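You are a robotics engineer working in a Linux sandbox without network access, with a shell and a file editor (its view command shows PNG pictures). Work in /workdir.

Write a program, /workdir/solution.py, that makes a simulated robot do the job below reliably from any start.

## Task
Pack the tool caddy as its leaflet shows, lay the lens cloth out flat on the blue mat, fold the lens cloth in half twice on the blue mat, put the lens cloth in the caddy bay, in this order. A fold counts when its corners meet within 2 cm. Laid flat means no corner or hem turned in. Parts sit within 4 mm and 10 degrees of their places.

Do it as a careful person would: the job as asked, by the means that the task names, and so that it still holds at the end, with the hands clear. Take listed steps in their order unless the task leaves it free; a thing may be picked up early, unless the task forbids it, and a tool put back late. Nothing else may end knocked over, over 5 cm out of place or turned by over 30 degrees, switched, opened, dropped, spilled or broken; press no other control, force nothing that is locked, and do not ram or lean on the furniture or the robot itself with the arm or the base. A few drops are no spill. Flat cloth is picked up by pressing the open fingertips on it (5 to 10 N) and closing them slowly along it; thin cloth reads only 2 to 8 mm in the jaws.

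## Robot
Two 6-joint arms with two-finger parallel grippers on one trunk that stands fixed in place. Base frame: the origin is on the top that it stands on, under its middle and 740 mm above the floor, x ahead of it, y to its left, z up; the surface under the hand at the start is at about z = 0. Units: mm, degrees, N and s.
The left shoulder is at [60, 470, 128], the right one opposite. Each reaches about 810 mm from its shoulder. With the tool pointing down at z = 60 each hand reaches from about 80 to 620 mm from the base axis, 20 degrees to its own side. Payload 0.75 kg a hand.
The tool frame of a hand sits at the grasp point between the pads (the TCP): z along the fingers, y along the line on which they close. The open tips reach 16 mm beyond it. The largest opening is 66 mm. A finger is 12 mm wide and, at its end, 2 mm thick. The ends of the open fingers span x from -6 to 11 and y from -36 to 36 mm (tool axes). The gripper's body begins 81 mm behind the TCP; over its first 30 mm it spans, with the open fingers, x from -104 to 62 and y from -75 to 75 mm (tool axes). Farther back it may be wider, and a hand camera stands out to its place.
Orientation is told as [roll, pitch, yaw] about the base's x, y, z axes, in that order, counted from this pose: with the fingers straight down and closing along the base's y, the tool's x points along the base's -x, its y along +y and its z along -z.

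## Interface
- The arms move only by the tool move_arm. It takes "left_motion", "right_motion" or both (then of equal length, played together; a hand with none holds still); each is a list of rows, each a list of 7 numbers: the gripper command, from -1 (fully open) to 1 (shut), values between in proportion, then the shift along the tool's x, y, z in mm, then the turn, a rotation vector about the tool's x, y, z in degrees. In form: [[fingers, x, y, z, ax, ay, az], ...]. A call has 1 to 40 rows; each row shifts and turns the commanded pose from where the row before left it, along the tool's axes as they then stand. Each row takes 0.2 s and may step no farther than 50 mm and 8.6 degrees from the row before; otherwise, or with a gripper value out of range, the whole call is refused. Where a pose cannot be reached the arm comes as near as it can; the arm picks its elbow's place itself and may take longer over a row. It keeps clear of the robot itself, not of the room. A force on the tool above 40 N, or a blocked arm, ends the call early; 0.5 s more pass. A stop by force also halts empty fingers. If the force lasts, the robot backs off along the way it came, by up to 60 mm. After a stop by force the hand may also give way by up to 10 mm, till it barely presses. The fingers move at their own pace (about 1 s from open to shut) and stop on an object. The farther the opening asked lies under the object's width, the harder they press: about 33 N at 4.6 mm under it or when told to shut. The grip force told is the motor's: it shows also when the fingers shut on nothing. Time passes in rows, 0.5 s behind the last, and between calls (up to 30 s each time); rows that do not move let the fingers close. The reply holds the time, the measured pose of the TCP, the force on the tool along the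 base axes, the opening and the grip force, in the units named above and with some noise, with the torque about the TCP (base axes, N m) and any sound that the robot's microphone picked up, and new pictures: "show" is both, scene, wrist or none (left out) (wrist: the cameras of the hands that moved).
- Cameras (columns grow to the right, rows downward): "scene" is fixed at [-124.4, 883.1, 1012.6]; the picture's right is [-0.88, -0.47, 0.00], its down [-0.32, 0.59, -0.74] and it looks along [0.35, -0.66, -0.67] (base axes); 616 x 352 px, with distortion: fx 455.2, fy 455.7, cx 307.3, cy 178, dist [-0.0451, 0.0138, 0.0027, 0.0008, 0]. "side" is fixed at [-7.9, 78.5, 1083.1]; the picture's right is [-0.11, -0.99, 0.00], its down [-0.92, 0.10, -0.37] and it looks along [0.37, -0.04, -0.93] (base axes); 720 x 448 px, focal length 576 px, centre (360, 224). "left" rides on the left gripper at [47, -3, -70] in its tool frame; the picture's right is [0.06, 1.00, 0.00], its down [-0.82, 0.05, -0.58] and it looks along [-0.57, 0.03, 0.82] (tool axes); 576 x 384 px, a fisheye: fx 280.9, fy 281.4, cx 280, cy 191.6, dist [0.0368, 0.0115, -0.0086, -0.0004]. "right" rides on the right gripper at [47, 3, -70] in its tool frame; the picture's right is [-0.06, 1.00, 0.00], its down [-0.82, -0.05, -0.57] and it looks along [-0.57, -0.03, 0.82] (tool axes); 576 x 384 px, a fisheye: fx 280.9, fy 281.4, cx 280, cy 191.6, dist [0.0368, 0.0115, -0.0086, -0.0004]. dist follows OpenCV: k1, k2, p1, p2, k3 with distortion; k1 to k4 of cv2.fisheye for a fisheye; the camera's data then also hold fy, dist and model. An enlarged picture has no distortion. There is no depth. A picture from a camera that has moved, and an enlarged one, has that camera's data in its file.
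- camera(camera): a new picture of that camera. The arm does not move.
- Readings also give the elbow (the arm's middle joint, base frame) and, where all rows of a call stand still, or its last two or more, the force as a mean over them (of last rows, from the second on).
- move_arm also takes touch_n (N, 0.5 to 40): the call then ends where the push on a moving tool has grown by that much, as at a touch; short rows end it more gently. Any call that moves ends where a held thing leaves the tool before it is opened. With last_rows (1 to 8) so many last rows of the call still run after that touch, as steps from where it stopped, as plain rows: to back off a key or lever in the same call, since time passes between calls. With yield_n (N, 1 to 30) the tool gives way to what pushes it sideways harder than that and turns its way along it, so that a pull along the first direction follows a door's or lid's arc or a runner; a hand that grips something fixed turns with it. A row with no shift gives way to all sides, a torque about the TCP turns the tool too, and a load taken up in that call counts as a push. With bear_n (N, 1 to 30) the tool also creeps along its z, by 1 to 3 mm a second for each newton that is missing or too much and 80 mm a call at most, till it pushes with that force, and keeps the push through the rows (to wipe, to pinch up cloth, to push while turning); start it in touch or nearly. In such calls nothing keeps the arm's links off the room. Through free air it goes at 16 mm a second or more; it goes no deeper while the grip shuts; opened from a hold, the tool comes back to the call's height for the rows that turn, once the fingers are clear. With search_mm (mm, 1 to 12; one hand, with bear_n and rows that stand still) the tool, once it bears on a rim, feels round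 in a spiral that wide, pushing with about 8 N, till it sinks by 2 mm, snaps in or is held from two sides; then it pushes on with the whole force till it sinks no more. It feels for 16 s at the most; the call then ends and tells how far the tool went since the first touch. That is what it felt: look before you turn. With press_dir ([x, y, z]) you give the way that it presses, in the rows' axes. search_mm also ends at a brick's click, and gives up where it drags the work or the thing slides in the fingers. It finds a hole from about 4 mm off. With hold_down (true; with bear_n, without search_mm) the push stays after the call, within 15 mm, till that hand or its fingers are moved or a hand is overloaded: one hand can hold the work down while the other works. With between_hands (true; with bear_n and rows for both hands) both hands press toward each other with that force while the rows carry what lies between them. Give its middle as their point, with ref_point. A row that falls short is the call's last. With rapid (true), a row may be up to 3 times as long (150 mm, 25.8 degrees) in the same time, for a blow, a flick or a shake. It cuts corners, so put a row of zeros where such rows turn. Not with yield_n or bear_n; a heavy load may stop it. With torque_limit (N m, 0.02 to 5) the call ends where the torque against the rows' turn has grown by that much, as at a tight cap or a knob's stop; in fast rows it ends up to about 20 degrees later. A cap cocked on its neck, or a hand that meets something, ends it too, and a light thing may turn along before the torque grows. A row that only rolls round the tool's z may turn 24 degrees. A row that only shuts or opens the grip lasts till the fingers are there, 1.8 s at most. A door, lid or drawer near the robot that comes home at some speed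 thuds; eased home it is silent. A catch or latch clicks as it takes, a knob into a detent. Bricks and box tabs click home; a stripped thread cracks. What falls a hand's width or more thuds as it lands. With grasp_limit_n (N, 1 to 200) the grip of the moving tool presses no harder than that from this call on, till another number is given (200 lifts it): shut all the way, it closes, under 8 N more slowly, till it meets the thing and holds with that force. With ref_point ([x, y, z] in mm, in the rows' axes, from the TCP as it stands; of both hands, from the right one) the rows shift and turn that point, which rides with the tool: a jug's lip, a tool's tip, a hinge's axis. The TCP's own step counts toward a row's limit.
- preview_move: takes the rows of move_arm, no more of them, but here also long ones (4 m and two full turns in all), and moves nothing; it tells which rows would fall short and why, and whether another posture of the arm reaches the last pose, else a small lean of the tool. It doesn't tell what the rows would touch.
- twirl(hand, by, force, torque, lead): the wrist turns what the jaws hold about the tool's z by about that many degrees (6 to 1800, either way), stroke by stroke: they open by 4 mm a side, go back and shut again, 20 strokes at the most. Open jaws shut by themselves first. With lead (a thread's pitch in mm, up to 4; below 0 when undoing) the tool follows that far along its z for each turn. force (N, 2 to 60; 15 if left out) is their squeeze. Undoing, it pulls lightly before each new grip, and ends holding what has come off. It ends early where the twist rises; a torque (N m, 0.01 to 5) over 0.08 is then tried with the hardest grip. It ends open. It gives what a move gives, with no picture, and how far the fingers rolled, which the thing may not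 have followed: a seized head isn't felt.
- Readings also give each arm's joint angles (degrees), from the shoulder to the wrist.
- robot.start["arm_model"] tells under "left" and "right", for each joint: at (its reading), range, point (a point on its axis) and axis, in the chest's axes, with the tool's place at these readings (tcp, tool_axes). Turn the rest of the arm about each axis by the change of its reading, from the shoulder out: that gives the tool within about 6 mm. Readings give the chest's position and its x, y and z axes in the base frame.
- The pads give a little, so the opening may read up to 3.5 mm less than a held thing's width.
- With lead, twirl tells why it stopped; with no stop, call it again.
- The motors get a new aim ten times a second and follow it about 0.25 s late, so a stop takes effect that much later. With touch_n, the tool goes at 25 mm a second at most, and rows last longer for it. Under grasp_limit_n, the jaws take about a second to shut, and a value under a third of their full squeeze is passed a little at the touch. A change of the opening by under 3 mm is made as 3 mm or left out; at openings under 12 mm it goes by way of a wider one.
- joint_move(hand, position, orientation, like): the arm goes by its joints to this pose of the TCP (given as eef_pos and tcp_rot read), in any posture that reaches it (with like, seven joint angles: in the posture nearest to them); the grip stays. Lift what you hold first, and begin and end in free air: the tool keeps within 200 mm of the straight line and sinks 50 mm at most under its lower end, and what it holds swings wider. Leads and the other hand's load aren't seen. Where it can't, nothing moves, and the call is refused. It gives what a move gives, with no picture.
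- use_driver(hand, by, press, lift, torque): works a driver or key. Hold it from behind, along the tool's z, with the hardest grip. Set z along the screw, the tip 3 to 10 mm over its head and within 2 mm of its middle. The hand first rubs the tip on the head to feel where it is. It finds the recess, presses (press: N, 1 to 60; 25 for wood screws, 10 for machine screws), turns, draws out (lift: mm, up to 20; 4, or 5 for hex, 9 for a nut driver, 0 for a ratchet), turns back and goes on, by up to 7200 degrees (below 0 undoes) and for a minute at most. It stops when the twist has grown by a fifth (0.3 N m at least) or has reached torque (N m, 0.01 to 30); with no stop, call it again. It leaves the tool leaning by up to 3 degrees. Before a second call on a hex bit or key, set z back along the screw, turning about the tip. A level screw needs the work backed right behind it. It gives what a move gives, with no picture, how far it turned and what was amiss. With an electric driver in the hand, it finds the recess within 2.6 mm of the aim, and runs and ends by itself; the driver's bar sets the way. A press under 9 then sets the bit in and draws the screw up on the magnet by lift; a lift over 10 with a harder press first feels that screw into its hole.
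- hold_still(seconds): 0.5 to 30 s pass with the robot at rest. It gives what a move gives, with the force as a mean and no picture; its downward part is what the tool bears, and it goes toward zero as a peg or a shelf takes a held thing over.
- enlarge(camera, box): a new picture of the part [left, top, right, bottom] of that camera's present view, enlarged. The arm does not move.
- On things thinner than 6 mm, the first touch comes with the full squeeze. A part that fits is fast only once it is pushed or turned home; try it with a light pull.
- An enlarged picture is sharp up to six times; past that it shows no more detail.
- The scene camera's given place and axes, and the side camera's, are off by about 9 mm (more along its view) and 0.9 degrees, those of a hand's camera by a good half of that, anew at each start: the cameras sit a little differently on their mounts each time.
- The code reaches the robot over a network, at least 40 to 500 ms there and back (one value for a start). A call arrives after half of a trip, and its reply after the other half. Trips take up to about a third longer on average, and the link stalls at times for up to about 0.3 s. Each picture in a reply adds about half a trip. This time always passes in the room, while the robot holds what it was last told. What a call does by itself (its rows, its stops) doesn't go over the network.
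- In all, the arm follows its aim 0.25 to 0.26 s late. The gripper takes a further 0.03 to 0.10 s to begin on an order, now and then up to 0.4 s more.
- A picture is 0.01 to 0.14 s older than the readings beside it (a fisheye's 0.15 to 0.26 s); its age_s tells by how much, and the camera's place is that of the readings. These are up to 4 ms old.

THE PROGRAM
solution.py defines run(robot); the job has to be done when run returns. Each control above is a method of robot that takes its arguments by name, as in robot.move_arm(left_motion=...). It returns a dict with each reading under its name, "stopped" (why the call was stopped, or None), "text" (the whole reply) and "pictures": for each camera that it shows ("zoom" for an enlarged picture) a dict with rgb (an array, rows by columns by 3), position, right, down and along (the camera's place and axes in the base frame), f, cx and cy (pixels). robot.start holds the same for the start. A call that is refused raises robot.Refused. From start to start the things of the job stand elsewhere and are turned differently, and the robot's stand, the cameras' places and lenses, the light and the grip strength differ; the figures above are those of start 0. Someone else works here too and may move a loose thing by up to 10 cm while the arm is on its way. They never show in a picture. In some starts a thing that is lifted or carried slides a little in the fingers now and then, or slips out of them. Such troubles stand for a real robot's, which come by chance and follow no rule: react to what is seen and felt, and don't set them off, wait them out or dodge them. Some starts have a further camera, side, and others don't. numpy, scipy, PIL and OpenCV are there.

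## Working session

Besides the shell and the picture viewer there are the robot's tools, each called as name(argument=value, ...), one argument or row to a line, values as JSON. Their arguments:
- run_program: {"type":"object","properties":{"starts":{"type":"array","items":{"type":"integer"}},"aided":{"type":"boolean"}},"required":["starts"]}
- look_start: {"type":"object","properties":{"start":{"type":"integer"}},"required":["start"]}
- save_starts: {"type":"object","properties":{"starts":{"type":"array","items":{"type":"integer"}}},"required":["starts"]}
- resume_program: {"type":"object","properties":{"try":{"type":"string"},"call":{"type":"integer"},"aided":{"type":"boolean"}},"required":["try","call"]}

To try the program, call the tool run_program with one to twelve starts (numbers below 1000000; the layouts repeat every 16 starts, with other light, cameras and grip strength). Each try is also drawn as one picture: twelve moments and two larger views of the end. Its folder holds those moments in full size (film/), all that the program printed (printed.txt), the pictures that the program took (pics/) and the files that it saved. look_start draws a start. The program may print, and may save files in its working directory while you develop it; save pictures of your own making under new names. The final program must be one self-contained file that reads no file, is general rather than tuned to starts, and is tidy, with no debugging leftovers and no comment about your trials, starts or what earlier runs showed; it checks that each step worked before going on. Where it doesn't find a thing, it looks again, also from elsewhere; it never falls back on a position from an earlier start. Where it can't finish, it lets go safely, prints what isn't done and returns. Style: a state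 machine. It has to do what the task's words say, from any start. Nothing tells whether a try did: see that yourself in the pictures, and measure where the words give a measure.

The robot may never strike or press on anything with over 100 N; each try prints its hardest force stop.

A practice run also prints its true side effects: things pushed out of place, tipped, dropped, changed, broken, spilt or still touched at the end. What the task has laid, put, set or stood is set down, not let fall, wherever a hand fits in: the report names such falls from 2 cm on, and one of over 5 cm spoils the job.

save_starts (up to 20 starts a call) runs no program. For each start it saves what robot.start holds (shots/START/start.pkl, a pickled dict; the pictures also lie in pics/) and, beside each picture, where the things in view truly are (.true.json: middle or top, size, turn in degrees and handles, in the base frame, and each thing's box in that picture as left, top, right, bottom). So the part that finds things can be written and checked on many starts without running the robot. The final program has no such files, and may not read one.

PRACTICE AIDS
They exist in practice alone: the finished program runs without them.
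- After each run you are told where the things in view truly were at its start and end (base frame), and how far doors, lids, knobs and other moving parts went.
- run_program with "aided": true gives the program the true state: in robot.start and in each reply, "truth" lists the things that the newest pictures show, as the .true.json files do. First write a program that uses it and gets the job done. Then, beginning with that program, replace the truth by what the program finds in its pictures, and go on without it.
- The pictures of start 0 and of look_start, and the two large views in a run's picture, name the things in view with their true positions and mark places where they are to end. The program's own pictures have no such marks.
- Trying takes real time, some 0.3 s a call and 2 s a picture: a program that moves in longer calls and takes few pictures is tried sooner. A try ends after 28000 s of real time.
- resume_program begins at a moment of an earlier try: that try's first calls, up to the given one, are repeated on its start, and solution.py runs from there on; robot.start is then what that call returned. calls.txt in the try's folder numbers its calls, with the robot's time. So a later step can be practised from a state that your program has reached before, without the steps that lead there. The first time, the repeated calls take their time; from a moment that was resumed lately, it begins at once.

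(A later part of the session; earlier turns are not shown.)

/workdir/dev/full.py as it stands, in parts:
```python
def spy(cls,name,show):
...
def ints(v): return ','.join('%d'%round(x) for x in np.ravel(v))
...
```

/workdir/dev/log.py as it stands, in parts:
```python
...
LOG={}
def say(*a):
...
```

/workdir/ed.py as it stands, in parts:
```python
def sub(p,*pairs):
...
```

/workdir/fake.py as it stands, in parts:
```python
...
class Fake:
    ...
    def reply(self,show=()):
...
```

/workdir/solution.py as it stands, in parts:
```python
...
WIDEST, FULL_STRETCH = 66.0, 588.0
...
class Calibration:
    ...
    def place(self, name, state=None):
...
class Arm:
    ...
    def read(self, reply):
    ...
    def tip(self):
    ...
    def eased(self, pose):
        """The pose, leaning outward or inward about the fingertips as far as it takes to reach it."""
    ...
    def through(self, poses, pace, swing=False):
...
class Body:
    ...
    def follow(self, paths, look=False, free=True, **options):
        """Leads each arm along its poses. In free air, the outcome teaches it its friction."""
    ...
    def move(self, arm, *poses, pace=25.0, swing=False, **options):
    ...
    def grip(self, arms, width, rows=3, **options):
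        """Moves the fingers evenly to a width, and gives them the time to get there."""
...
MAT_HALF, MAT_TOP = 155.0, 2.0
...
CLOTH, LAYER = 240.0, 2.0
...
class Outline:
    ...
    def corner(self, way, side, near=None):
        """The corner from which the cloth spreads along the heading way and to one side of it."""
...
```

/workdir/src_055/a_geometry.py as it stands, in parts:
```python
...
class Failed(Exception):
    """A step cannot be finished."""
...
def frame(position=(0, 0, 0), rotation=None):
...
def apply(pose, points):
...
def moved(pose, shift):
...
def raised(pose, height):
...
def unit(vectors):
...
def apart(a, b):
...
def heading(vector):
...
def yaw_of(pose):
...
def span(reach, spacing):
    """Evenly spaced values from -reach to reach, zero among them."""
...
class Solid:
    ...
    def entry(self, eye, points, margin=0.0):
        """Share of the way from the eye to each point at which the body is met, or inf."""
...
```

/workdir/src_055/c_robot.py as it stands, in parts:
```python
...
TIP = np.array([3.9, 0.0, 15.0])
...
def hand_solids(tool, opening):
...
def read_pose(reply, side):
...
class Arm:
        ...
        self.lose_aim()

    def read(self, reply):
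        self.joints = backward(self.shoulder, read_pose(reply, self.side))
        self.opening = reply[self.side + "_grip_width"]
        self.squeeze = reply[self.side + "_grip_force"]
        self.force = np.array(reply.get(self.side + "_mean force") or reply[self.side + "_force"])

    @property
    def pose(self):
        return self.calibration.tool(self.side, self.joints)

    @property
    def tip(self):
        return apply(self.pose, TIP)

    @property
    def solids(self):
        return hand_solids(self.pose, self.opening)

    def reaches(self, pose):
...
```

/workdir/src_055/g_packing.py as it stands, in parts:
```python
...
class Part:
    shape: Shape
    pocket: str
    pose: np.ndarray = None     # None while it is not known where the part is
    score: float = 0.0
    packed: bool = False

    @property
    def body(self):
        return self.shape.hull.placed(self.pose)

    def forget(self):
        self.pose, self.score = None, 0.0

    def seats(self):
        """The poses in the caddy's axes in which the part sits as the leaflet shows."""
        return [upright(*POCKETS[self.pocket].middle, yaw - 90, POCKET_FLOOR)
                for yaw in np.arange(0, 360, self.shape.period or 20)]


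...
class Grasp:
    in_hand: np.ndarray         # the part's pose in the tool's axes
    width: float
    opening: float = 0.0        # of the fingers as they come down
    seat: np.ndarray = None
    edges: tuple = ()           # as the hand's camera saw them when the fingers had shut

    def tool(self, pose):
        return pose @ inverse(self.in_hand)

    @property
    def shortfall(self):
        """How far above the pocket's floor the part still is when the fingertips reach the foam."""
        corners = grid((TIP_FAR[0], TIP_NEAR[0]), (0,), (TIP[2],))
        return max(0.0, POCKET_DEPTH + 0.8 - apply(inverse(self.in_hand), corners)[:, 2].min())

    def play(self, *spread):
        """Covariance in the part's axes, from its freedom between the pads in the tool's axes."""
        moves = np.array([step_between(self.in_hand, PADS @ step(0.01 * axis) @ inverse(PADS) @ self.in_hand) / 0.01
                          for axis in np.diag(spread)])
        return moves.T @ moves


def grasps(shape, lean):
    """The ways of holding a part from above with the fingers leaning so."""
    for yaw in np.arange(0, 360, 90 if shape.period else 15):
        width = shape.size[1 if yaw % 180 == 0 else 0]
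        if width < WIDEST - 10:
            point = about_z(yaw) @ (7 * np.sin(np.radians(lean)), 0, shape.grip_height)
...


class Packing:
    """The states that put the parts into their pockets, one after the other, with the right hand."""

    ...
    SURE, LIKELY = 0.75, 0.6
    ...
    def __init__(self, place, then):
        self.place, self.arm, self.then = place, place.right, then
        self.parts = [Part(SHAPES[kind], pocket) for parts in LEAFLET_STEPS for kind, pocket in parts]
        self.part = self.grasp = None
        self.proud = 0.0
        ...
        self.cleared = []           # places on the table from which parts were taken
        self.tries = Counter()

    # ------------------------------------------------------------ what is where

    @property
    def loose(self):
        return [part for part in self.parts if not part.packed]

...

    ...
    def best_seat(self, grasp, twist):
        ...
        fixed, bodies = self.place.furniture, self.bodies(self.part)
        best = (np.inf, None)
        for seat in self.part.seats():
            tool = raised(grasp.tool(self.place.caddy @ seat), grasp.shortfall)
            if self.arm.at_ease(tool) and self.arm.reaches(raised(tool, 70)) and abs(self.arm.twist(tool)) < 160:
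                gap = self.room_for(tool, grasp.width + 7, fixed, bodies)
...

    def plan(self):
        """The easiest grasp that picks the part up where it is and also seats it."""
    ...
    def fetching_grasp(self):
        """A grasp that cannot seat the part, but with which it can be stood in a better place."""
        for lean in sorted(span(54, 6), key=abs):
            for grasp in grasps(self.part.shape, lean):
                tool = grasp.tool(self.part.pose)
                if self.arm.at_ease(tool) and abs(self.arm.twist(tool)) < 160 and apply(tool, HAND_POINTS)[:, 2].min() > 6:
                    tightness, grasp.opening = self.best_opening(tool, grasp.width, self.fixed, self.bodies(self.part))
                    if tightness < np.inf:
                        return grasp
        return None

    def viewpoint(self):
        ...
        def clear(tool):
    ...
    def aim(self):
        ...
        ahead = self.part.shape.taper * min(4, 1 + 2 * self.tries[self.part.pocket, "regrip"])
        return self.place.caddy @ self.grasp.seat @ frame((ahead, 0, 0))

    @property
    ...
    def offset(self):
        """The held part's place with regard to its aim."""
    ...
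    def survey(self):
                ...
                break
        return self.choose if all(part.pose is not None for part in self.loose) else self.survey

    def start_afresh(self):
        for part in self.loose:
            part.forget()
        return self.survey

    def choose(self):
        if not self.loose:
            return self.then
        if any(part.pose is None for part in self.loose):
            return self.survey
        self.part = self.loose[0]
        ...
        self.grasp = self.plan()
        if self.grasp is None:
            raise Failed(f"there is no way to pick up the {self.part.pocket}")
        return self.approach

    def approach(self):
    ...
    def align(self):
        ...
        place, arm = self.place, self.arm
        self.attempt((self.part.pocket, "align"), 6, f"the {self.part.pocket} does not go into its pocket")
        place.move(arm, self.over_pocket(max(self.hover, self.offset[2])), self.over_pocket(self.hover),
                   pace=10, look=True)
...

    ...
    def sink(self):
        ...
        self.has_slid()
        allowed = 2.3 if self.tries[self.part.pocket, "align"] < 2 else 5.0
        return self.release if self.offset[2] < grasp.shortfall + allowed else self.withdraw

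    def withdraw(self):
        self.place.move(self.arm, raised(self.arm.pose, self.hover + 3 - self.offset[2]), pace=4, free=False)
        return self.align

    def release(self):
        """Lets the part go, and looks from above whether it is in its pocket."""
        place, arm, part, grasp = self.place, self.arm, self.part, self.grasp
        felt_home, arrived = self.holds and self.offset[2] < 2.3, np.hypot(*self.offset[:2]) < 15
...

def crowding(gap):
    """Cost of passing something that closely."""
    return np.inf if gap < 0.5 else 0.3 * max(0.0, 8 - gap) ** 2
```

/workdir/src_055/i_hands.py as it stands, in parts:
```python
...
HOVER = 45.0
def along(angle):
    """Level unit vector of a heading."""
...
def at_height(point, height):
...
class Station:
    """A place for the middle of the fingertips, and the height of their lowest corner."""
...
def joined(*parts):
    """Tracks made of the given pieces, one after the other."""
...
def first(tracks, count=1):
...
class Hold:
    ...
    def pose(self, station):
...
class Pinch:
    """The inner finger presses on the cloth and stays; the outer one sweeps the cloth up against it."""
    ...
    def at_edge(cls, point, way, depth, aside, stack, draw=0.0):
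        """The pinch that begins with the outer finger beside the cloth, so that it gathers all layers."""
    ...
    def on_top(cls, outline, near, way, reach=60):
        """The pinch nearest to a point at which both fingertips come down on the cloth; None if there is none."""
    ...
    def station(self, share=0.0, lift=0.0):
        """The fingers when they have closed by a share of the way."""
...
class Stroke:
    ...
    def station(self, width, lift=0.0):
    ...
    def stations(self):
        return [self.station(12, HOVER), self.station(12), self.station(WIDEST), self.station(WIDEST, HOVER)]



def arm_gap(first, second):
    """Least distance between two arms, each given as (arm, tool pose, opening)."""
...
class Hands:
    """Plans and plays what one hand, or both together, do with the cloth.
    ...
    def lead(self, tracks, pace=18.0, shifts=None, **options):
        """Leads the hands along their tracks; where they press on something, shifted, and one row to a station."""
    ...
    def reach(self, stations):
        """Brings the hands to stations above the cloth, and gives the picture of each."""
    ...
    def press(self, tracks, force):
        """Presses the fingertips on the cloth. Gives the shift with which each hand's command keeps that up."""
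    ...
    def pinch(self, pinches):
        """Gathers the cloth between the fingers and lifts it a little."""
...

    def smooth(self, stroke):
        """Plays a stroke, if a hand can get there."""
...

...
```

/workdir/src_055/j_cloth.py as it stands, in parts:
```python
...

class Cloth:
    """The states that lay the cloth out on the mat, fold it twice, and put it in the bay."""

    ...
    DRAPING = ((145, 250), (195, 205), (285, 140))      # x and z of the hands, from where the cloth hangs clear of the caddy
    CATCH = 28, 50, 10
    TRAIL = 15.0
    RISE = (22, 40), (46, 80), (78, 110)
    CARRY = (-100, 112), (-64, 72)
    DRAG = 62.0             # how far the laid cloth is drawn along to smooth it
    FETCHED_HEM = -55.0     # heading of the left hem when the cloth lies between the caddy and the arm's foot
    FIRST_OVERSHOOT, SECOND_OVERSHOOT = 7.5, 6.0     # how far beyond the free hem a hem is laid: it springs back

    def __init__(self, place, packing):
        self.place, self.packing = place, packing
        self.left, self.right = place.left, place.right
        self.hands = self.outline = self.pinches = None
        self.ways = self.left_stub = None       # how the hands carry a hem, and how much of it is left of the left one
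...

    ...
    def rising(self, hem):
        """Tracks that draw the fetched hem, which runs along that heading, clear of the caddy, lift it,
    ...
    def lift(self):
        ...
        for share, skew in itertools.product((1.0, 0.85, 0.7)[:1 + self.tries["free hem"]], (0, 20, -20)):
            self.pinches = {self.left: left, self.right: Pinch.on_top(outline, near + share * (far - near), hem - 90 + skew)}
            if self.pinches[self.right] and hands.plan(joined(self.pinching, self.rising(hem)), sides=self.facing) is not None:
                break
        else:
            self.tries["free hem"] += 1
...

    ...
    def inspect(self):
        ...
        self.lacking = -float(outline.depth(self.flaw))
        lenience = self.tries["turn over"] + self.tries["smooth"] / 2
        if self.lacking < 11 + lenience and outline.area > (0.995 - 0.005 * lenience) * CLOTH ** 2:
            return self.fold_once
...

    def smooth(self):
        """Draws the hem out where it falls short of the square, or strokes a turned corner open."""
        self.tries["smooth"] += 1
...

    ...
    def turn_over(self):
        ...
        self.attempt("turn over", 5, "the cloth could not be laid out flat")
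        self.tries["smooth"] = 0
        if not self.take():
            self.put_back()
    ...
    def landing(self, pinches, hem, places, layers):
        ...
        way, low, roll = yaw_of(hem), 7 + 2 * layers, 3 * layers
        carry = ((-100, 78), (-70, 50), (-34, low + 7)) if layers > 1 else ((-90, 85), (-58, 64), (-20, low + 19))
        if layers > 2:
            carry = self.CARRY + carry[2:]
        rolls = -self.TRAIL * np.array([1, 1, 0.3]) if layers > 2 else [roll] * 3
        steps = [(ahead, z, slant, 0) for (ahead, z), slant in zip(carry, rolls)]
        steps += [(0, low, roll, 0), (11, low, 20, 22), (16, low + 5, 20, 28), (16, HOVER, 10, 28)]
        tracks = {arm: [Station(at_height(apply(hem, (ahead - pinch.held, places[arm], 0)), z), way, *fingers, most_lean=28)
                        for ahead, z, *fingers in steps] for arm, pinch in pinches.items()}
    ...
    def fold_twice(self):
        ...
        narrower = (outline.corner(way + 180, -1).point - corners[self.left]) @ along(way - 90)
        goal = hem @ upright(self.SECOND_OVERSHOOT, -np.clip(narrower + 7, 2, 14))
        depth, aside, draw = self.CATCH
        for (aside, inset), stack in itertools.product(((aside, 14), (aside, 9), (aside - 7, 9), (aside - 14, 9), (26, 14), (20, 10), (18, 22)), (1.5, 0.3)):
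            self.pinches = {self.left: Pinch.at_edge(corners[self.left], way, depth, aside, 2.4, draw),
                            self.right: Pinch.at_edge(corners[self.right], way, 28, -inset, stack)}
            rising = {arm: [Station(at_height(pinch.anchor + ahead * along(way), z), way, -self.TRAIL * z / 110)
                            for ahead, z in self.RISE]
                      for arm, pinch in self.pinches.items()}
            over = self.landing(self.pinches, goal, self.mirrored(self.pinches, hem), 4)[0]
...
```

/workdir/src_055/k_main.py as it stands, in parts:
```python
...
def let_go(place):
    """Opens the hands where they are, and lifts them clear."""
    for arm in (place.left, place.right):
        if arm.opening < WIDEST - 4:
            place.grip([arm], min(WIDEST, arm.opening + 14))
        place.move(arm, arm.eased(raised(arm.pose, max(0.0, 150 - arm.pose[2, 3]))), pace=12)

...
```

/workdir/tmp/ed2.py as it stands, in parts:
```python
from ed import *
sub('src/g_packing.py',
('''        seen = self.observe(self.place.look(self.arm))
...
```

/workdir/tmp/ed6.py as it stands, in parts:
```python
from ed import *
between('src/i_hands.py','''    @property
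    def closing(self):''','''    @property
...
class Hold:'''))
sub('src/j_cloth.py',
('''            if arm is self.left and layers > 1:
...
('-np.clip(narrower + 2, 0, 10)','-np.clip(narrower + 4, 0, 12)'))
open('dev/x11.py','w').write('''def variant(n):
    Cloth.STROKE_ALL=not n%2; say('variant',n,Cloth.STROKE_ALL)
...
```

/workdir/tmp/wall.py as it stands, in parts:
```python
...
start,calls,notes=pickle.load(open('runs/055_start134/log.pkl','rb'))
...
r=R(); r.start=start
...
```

```bash
cd /workdir; cat > tmp/e1.py <<'E'
from ed import sub
sub('src/g_packing.py',
('''    packed: bool = False

''','''    packed: bool = False
    aside: np.ndarray = field(default_factory=lambda: np.zeros(3))      # of its pocket's middle, where it goes in best

'''),
('''    edges: tuple = ()           # as the hand's camera saw them when the fingers had shut
''','''    edges: tuple = ()           # as the hand's camera saw them when the fingers had shut
    entries: int = 0            # how often the part has been brought over its pocket with it
'''),
('class Packing:','class Packing(Stage):'),
('''        self.place, self.arm, self.then = place, place.right, then
''','''        super().__init__(place)
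        self.arm, self.then = place.right, then
'''),
('''        self.tries = Counter()

    # ------------------------------------------------------------ what is where''','''
    # ------------------------------------------------------------ what is where'''),
('''        for lean in sorted(span(54, 6), key=abs):
            for grasp in grasps(self.part.shape, lean):
''','''        best = (np.inf, None)
        for lean in sorted(span(54, 6), key=abs):
            for grasp in grasps(self.part.shape, lean) if abs(lean) / 5 < best[0] else ():
'''),
('''                    if tightness < np.inf:
                        return grasp
        return None
''','''                    best = min(best, (tightness + abs(lean) / 5, grasp), key=lambda entry: entry[0])
        return best[1]
'''),
('''        return self.place.caddy @ self.grasp.seat @ frame((ahead, 0, 0))
''','''        return moved(self.place.caddy @ self.grasp.seat @ frame((ahead, 0, 0)), self.part.aside)
'''),
('''        if self.grasp is None:
            raise Failed(f"there is no way to pick up the {self.part.pocket}")
        return self.approach
''','''        if self.grasp is None:      # seen from afar, a part may only seem to be out of reach
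            self.part.pose = moved(self.part.pose, 10 * unit((self.arm.shoulder - self.part.pose[:3, 3]) * (1, 1, 0)))
            return self.choose
        return self.approach
'''),
('''        self.attempt((self.part.pocket, "align"), 6, f"the {self.part.pocket} does not go into its pocket")
''','''        self.grasp.entries += 1
        if self.grasp.entries > 3:
            return self.set_down
'''),
('''        allowed = 2.3 if self.tries[self.part.pocket, "align"] < 2 else 5.0
''','''        allowed = 2.3 if grasp.entries < 2 else 5.0
'''),
('''    def withdraw(self):
        self.place.move(self.arm, raised(self.arm.pose, self.hover + 3 - self.offset[2]), pace=4, free=False)
''','''    def withdraw(self):
        """Lifts a part that is caught. If it has tipped, it is next aimed toward the end that went in."""
        tipped = (self.bias @ self.arm.pose @ self.grasp.in_hand)[:3, 2] * (1, 1, 0)
        if np.linalg.norm(tipped) > 0.06:
            self.part.aside = np.clip(self.part.aside + 1.8 * unit(tipped), -3, 3)
        self.place.move(self.arm, raised(self.arm.pose, self.hover + 3 - self.offset[2]), pace=4, free=False)
'''),
('''        return self.choose

    def attempt(self, what, most, complaint):
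        self.tries[what] += 1
        if self.tries[what] > most:
            raise Failed(complaint)


def crowding(gap):
    """Cost of passing something that closely."""
    return np.inf if gap < 0.5 else 0.3 * max(0.0, 8 - gap) ** 2
''','''        return self.choose
'''),
('''def grasps(shape, lean):''','''def crowding(gap):
    """Cost of passing something that closely."""
    return np.inf if gap < 0.5 else 0.3 * max(0.0, 8 - gap) ** 2


def grasps(shape, lean):'''),
)
s=open('src/f_workplace.py').read()
s+='''

class Stage:
    """A part of the job. Its states are methods, and each returns the next one."""

    def __init__(self, place):
        self.place, self.tries = place, Counter()

    def attempt(self, what, most, complaint):
        self.tries[what] += 1
        if self.tries[what] > most:
            raise Failed(complaint)
'''
open('src/f_workplace.py','w').write(s)

sub('src/i_hands.py',
('''self.station(WIDEST, HOVER)]



def''','''self.station(WIDEST, HOVER)]


def'''),
('''    def smooth(self, stroke):''','''    def draw_apart(self, stations, by):
        """Presses both hands on the cloth, and leads them apart until their tips have gone that far."""
        tracks = {arm: [station] for arm, station in stations.items()}
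        middle = np.mean([station.point for station in stations.values()], 0)
        self.reach({arm: station.raised(HOVER) for arm, station in stations.items()})
        shifts = self.press(tracks, 6.0)
        wanted = apart(*(arm.tip for arm in stations)) + by
        for _ in range(4):
            missing = wanted - apart(*(arm.tip for arm in stations))
            if missing > 1:
                shifts = {arm: shifts[arm] + unit(station.point - middle) * missing / 2 for arm, station in stations.items()}
                self.lead(tracks, shifts=shifts)
        self.withdraw()

    def smooth(self, stroke):'''),
)

sub('src/j_cloth.py',
('class Cloth:','class Cloth(Stage):'),
('''    CATCH = 28, 50, 10
    TRAIL = 15.0
    RISE = (22, 40), (46, 80), (78, 110)
    CARRY = (-100, 112), (-64, 72)
''',''),
('''7.5, 6.0     # how far beyond the free hem a hem is laid: it springs back
''','''7.5, 9.0     # how far beyond the free hem a hem is laid: it springs back
    # How the hands lift two layers, and how they bring in a hem that makes so many: (ahead, height, roll of the fingers).
    RAISING = ((22, 40, -5.5), (46, 80, -11), (78, 110, -15))
    ARRIVING = {1: ((-90, 85, 3), (-58, 64, 3), (-20, 28, 3)),
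                2: ((-100, 78, 6), (-70, 50, 6), (-34, 18, 6)),
                4: ((-100, 112, -15), (-64, 72, -15), (-34, 22, -4.5))}
    # How far from the hems and from the crease the two layers are pinched; the best comes first.
    INSETS = ((50, 14), (50, 9), (43, 9), (36, 9), (26, 14), (20, 10), (18, 22))
'''),
('''        self.place, self.packing = place, packing
        self.left, self.right = place.left, place.right
''','''        super().__init__(place)
        self.packing, self.left, self.right = packing, place.left, place.right
'''),
('''        self.tries = Counter()

    def attempt(self, what, most, complaint):
        self.tries[what] += 1
        if self.tries[what] > most:
            raise Failed(complaint)
''',''),
('''            self.pinches = {self.left: left, self.right: Pinch.on_top(outline, near + share * (far - near), hem - 90 + skew)}
            if self.pinches[self.right] and hands.plan(joined(self.pinching, self.rising(hem)), sides=self.facing) is not None:
                break
''','''            right = Pinch.on_top(outline, near + share * (far - near), hem - 90 + skew)
            self.pinches = {self.left: left, self.right: right}
            if right and apart(left.middle, right.middle) > 145:
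                if hands.plan(joined(self.pinching, self.rising(hem)), sides=self.facing) is not None:
                    break
'''),
('''        lenience = self.tries["turn over"] + self.tries["smooth"] / 2
''','''        if self.lacking < 25 and self.tries["square up"] < 2 and self.diagonals()[1] > 9:
            return self.square_up
        lenience = self.tries["turn over"] + self.tries["smooth"] / 2
'''),
('''    def smooth(self):
        """Draws the hem out''','''    def diagonals(self):
        """The ends of the laid cloth's shorter diagonal, the left one first, and by how much it is the shorter."""
        corners = [self.outline.corner(yaw_of(self.shape[0]) + turned, 1).point for turned in (0, 90, 180, 270)]
        short, long = sorted((corners[0::2], corners[1::2]), key=lambda ends: apart(*ends))
        return sorted(short, key=lambda end: -end[1]), apart(*long) - apart(*short)

    def square_up(self):
        """Draws the blunt corners of a sheared cloth apart, so that the folds can meet."""
        self.tries["square up"] += 1
        ends, difference = self.diagonals()
        inside = [at_height(end + 28 * unit(other - end), MAT_TOP + LAYER / 2) for end, other in (ends, ends[::-1])]
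        stations = {arm: Station(point, heading(point - arm.shoulder) + 90) for arm, point in zip((self.left, self.right), inside)}
        if self.hands.plan({arm: [station.raised(HOVER), station] for arm, station in stations.items()}) is not None:
            self.hands.draw_apart(stations, 0.6 * difference + 2)
        return self.inspect

    def smooth(self):
        """Draws the hem out'''),
('''        self.tries["smooth"] = 0
''','''        self.tries["smooth"] = self.tries["square up"] = 0
'''),
('''        carry = ((-100, 78), (-70, 50), (-34, low + 7)) if layers > 1 else ((-90, 85), (-58, 64), (-20, low + 19))
        if layers > 2:
            carry = self.CARRY + carry[2:]
        rolls = -self.TRAIL * np.array([1, 1, 0.3]) if layers > 2 else [roll] * 3
        steps = [(ahead, z, slant, 0) for (ahead, z), slant in zip(carry, rolls)]
        steps += [(0, low, roll, 0), (11, low, 20, 22), (16, low + 5, 20, 28), (16, HOVER, 10, 28)]
''','''        steps = [*self.ARRIVING[layers], (0, low, roll), (11, low, 20, 22), (16, low + 5, 20, 28), (16, HOVER, 10, 28)]
'''),
('''-np.clip(narrower + 7, 2, 14))
        depth, aside, draw = self.CATCH
        for (aside, inset), stack in itertools.product(((aside, 14), (aside, 9), (aside - 7, 9), (aside - 14, 9), (26, 14), (20, 10), (18, 22)), (1.5, 0.3)):
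            self.pinches = {self.left: Pinch.at_edge(corners[self.left], way, depth, aside, 2.4, draw),
''','''-np.clip(narrower + 2, -3, 9))
        for (aside, inset), stack in itertools.product(self.INSETS, (1.5, 0.3)):
            self.pinches = {self.left: Pinch.at_edge(corners[self.left], way, 28, aside, 2.4, draw=10),
'''),
('''            rising = {arm: [Station(at_height(pinch.anchor + ahead * along(way), z), way, -self.TRAIL * z / 110)
                            for ahead, z in self.RISE]
''','''            rising = {arm: [Station(at_height(pinch.anchor + ahead * along(way), z), way, roll) for ahead, z, roll in self.RAISING]
'''),
)
sub('src/k_main.py',
('''    """Opens the hands where they are, and lifts them clear."""
    for arm in (place.left, place.right):
        if arm.opening < WIDEST - 4:
            place.grip([arm], min(WIDEST, arm.opening + 14))
''','''    """Lowers what the hands hold until it touches down, opens them, and lifts them clear."""
    holding = [arm for arm in (place.left, place.right) if arm.grip > 0.9 and arm.opening > 0.9]
    if holding:
        place.follow({arm: arm.through([arm.eased(raised(arm.pose, 10 - arm.tip[2]))], 8) for arm in holding}, touch_n=7)
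    for arm in (place.left, place.right):
        if arm in holding:
            place.grip([arm], min(WIDEST, arm.opening + 14))
'''))
E
PYTHONPATH=.:$PYTHONPATH python3 tmp/e1.py; head -32 src/a_geometry.py; cat > tmp/unused.py <<'E'
import ast,re,collections
s=open('solution.py').read(); t=ast.parse(s)
use=collections.Counter()
for n in ast.walk(t):
    if isinstance(n,ast.Name) and isinstance(n.ctx,ast.Load): use[n.id]+=1
    if isinstance(n,ast.Attribute) and isinstance(n.ctx,ast.Load): use[n.attr]+=1
for n in ast.walk(t):
    if isinstance(n,(ast.FunctionDef,ast.ClassDef)) and not use[n.name] and not n.name.startswith('__'): print('def',n.name)
    if isinstance(n,ast.Name) and isinstance(n.ctx,ast.Store) and not use[n.id] and n.id!='_': print('name',n.id,n.lineno)
    if isinstance(n,ast.Attribute) and isinstance(n.ctx,ast.Store) and not use[n.attr]: print('attr',n.attr,n.lineno)
    if isinstance(n,ast.alias) and not use[(n.asname or n.name)]: print('import',n.name)
    if isinstance(n,ast.FunctionDef):
        names={m.id for m in ast.walk(n) if isinstance(m,ast.Name) and isinstance(m.ctx,ast.Load)}
        for a in n.args.args:
            if a.arg not in names and a.arg!='self': print('arg',n.name,a.arg)
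        for m in ast.walk(n):
            if isinstance(m,ast.Name) and isinstance(m.ctx,ast.Store) and m.id not in names and m.id!='_': print('local',n.name,m.id)
print(sorted(collections.Counter(len(l)//10*10 for l in s.splitlines() if len(l)>120).items()))
E
python3 build.py; python3 tmp/unused.py
```

```text
"""Packs the tool caddy, lays out and folds the lens cloth, and puts it in the caddy bay.

Lengths are in mm and angles in degrees. A pose is a 4 x 4 matrix, in the base frame unless
its name says otherwise.
"""

import copy
import itertools
from collections import Counter
from dataclasses import dataclass, replace
from functools import cached_property

import cv2
import numpy as np
from scipy import ndimage
from scipy.spatial import ConvexHull
from scipy.spatial.transform import Rotation


class Failed(Exception):
    """A step cannot be finished."""


# ---------------------------------------------------------------- geometry

UP = np.array([0.0, 0.0, 1.0])
POINTING_DOWN = np.diag([-1.0, 1.0, -1.0])


def turn(vector):
    """Rotation matrix of a rotation vector."""
    return cv2.Rodrigues(np.radians(np.asarray(vector, float)))[0]
arg mat_edges eye
def run
def on_plane
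attr squeeze 661
[(120, 34), (130, 6)]
```

```bash
cd /workdir; grep -n -A9 "def on_plane" src/*.py; grep -n "\.solids\b" src/*.py | cut -c1-150; grep -n "on_plane\|squeeze" dev/{log,why,full,x10,x11}.py | cut -c1-100; grep -n "copy\.\|cached_property" src/*.py | cut -c1-120; grep -n "^def apart" -A3 src/a_geometry.py; grep -n "^def moved" -A4 src/a_geometry.py; cat dryc.py | cut -c1-200 | tail -32
```

```text
src/b_vision.py:83:    def on_plane(self, pixels, height):
src/b_vision.py-84-        """Places at the given height that the pixels show."""
src/b_vision.py-85-        offset = (np.asarray(pixels, float) - self.centre) / self.focal
src/b_vision.py-86-        radius = np.linalg.norm(offset, axis=-1, keepdims=True) + 1e-9
src/b_vision.py-87-        angle = radius.copy()
src/b_vision.py-88-        for _ in range(4):
src/b_vision.py-89-            angle = radius / np.polyval(self.bend, angle ** 2)
src/b_vision.py-90-        rays = np.concatenate([offset / radius * np.sin(angle), np.cos(angle)], -1)
src/b_vision.py-91-        rays = rays @ self.camera[:3, :3].T
src/b_vision.py-92-        eye = self.camera[:3, 3]
src/e_parts.py:110:        self.picture, self.shape, self.solids = picture, shape, solids
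src/e_parts.py:114:        return ~self.picture.shows(points) | hidden_by(self.solids, self.eye, points)
src/e_parts.py:174:            return ~self.masked(points) & np.all([solid.distance(feet) > 0 for solid in self.solids], axis=0)
src/a_geometry.py:11:from functools import cached_property
src/a_geometry.py:156:        other, rotation = copy.copy(self), pose[:3, :3]
src/b_vision.py:52:    @cached_property
98:def apart(a, b):
99-    return np.linalg.norm(np.subtract(a, b))
100-
101-
85:def moved(pose, shift):
86-    return frame(pose[:3, 3] + shift, pose[:3, :3])
87-
88-
89-def raised(pose, height):
"""dry run of the cloth states with a scripted outline"""
from fake import *
import fake,os,time
def room(w):
    w.backdrop=[s.placed(w.caddy) for s in (S.LEAFLET,S.WALL)]; w.right_edge=w.caddy[1,3]-470; return w
S.begin=lambda robot:room(fake.begin(robot)); S.Logged.save=lambda s:0; S.FROM=os.environ.get('FROM','find'); S.Locator.mat=lambda *a:None
class Flat:
    def __init__(self,poly):
        self.camera=frame((300,0,1e5)); im=np.zeros((2000,2000),np.float32); cv2.fillPoly(im,[np.round(np.array(poly)[:,:2]+1000).astype(np.int32)],1); self.colours={'yellow':im}
    def shows(self,p): return np.ones(len(p),bool)
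    def project(self,p): return p[:,:2]+1000
def box(x0,x1,y0,y1): return [(x0,y0),(x1,y0),(x1,y1),(x0,y1)]
def trace(c,pictures,middle,reach,height,cell=1.25):
    import inspect
    names=[f.function for f in inspect.stack()]; m=c.place.mat[1,3]; x=370+c.NEAR_HEM
    C=[t for t in c.place.robot.start['truth'] if t['name']=='lens cloth'][0]['own_corners']
    if 'find' in names or 'fetch' in names and 'take' not in names and c.right.tip[1]<-300 and not getattr(c,'slid',0): poly=C
    elif 'fetch' in names or ('lift' in names or 'look_again' in names) and c.tries['lift']<4: c.slid=1; x0={90:105,140:145,190:160}[round(m)]; poly=apply(upright(x0,-152,-48),level([(0,0),(240,0),(24
    elif 'inspect' in names or 'turn_over' in names or 'fold_once' in names and 'take' in names or 'smooth' in names: poly=box(x,x+240,m+c.RIGHT_HEM,m+c.RIGHT_HEM+240)
    elif 'fold_once' in names: poly=box(x,x+240,m-200,m+c.FOLDED_HEM)
    elif 'check_first_fold' in names or 'fold_twice' in names: poly=box(x,x+242,m+c.FOLDED_HEM-119,m+c.FOLDED_HEM)
    elif 'check_bay' in names or 'square_up' in names: poly=box(420,540,m-340,m-220)
    else: poly=box(x,x+120,m+c.FOLDED_HEM-119,m+c.FOLDED_HEM)
    if 'fetch' in names: c.slid=1
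    return S.Outline([Flat(poly)],middle,reach,height,(),cell)
S.Cloth.trace=trace; S.cloth_at=lambda p,s:np.zeros(len(s),bool)
fetch=S.Cloth.fetch
def fetch2(c): c.slid=1; return fetch(c)
fetch2.__name__='fetch'; S.Cloth.fetch=fetch2
for s in map(int,sys.argv[1:]):
    print('=====',s); S.LOG['f']=open(f'tmp/dry{s}.txt','w'); S.run(Fake(s))
```

```bash
cd /workdir; python3 - <<'E'
import re
from ed import sub
s=open('src/b_vision.py').read(); i=s.index('    def on_plane'); j=s.index('\n\n',i)+2; print(s[j-200:j+80]); s=s[:i]+s[j:]; open('src/b_vision.py','w').write(s)
sub('src/c_robot.py',('''        self.squeeze = reply[self.side + "_grip_force"]
''',''),('''    @property
    def solids(self):
        return hand_solids(self.pose, self.opening)

''',''))
sub('src/a_geometry.py',('import dataclass, replace','import dataclass, field, replace'))
sub('dryc.py',("    elif 'inspect' in names or","    elif 'inspect' in names and c.tries['square up']<2: k=(12,-12)[c.tries['square up']]; y=m+c.RIGHT_HEM; poly=[(x+k,y),(x+240+k,y),(x+240,y+240),(x,y+240)]\n    elif 'inspect' in names or"),(" or 'square_up' in names",""))
open('dev/x11.py','a').write('''
spy(Cloth,'diagonals',lambda c,r:say('    diag',ints(r[0][0]),ints(r[0][1]),'%.1f'%r[1]))
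def press_apart(h,stations,by,f=Hands.draw_apart):
    n=len(LOG['robot'].calls); f(h,stations,by)
    say('    apart by %.1f'%by,*['%.1f'%apart(*(apply(read_pose(r,s),TIP) for s in('left','right'))) for _,_,r in LOG['robot'].calls[n:][-8:]])
Hands.draw_apart=press_apart
''')
E
sed -n 76,90p src/b_vision.py; python3 build.py dev/log.py dev/why.py dev/full.py dev/x10.py dev/x11.py; python3 dryc.py 0 1 7 2>&1 | tail; for s in 0 1 7; do grep -A9 ">> square_up" tmp/dry$s.txt | grep -E "plan|apart|diag|Error" | cut -c1-150; grep -E "FAILED|Error|Traceback" tmp/dry$s.txt; done; python3 dryp.py 9 2>&1 | tail -5; python3 tmp/wall.py | head -8
```

```text
ius * np.sin(angle), np.cos(angle)], -1)
        rays = rays @ self.camera[:3, :3].T
        eye = self.camera[:3, 3]
        return eye + rays * (height - eye[2]) / np.minimum(rays[..., 2:], -0.05)

    def within(self, pixels, border=4):
        inside = (pixels > border).all(-
        angle = np.minimum(np.arctan2(radius, local[..., 2]), 1.5)
        stretch = angle * np.polyval(self.bend, angle ** 2) / radius
        return local[..., :2] * stretch[..., None] * self.focal + self.centre

    def project(self, points):
        return self.pixels(apply(inverse(self.camera), points))

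    def within(self, pixels, border=4):
        inside = (pixels > border).all(-1) & (pixels < self.size - 1 - border).all(-1)
        return inside & (np.linalg.norm((pixels - self.centre) / self.focal, axis=-1) < 1.08)

    def shows(self, points, margin=2.5):
        """Whether points are in the picture and not behind the hand's own fingers."""
        points = np.asarray(points, float)
        seen = self.within(self.project(points))
===== 0
{'square up': 2} 370
===== 1
{'square up': 2} 371
===== 7
{'square up': 2} 381
[31]     diag 467,302,3 238,61,3 13.8
[31]   plan 0 [('l', -1, 0), ('r', -1, 0)]
[39]     apart by 10.3 490.5 314.5 276.6 276.6 276.6 276.6 286.8 323.9
[41]     diag 225,302,3 454,61,3 13.8
[41]     diag 225,302,3 454,61,3 13.8
[41]   plan 0 [('l', -1, 0), ('r', -1, 4)]
[49]     apart by 10.3 484.1 340.5 276.5 276.5 276.5 276.5 286.8 350.3
[31]     diag 467,202,3 238,-39,3 13.8
[31]   plan 0 [('l', -1, 0), ('r', -1, 0)]
[39]     apart by 10.3 499.5 324.4 276.6 276.6 276.6 276.6 286.8 333.9
[41]     diag 225,202,3 454,-39,3 13.8
[41]     diag 225,202,3 454,-39,3 13.8
[41]   plan 0 [('l', -1, 0), ('r', -1, 0)]
[49]     apart by 10.3 489.7 336.7 276.5 276.5 276.5 276.5 286.8 346.4
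[33]     diag 467,252,3 238,11,3 13.8
[33]   plan 0 [('l', -1, 0), ('r', -1, 0)]
[41]     apart by 10.3 495.3 319.7 276.5 276.5 276.5 276.5 286.8 329.1
[43]     diag 225,252,3 454,11,3 13.8
[43]     diag 225,252,3 454,11,3 13.8
[43]   plan 0 [('l', -1, 0), ('r', -1, 0)]
[51]     apart by 10.3 487.4 339.0 276.5 276.6 276.5 276.6 286.8 348.8
===== 9
{'solder spool': 2, 'left battery': 2} 338
[ 396.6950445  -187.62987848    0.        ]
black spool (32, 32, 34) 17 ['S36', 'S36', 'F41', 'F41', '-', '-']
red spool (32, 32, 34) 17 ['S36', 'S36', 'F41', 'F41', '-', '-']
flux bottle (28, 28, 78) 26 ['S36', 'S36', 'F41', 'F41', '-', '-']
right battery (17, 26, 48) 24 ['S36', 'F41', 'F41', '-', '-', '-']
multimeter (84, 50, 29) 14 ['S36', 'F41', 'F48', '-', '-', '-']
tip pack (28, 24, 34) 17 ['S36', 'F41', 'F41', '-', '-', '-']
solder pump (140, 21, 21) 5 ['S36', 'S36', 'F41', 'F54', '-', '-']
```

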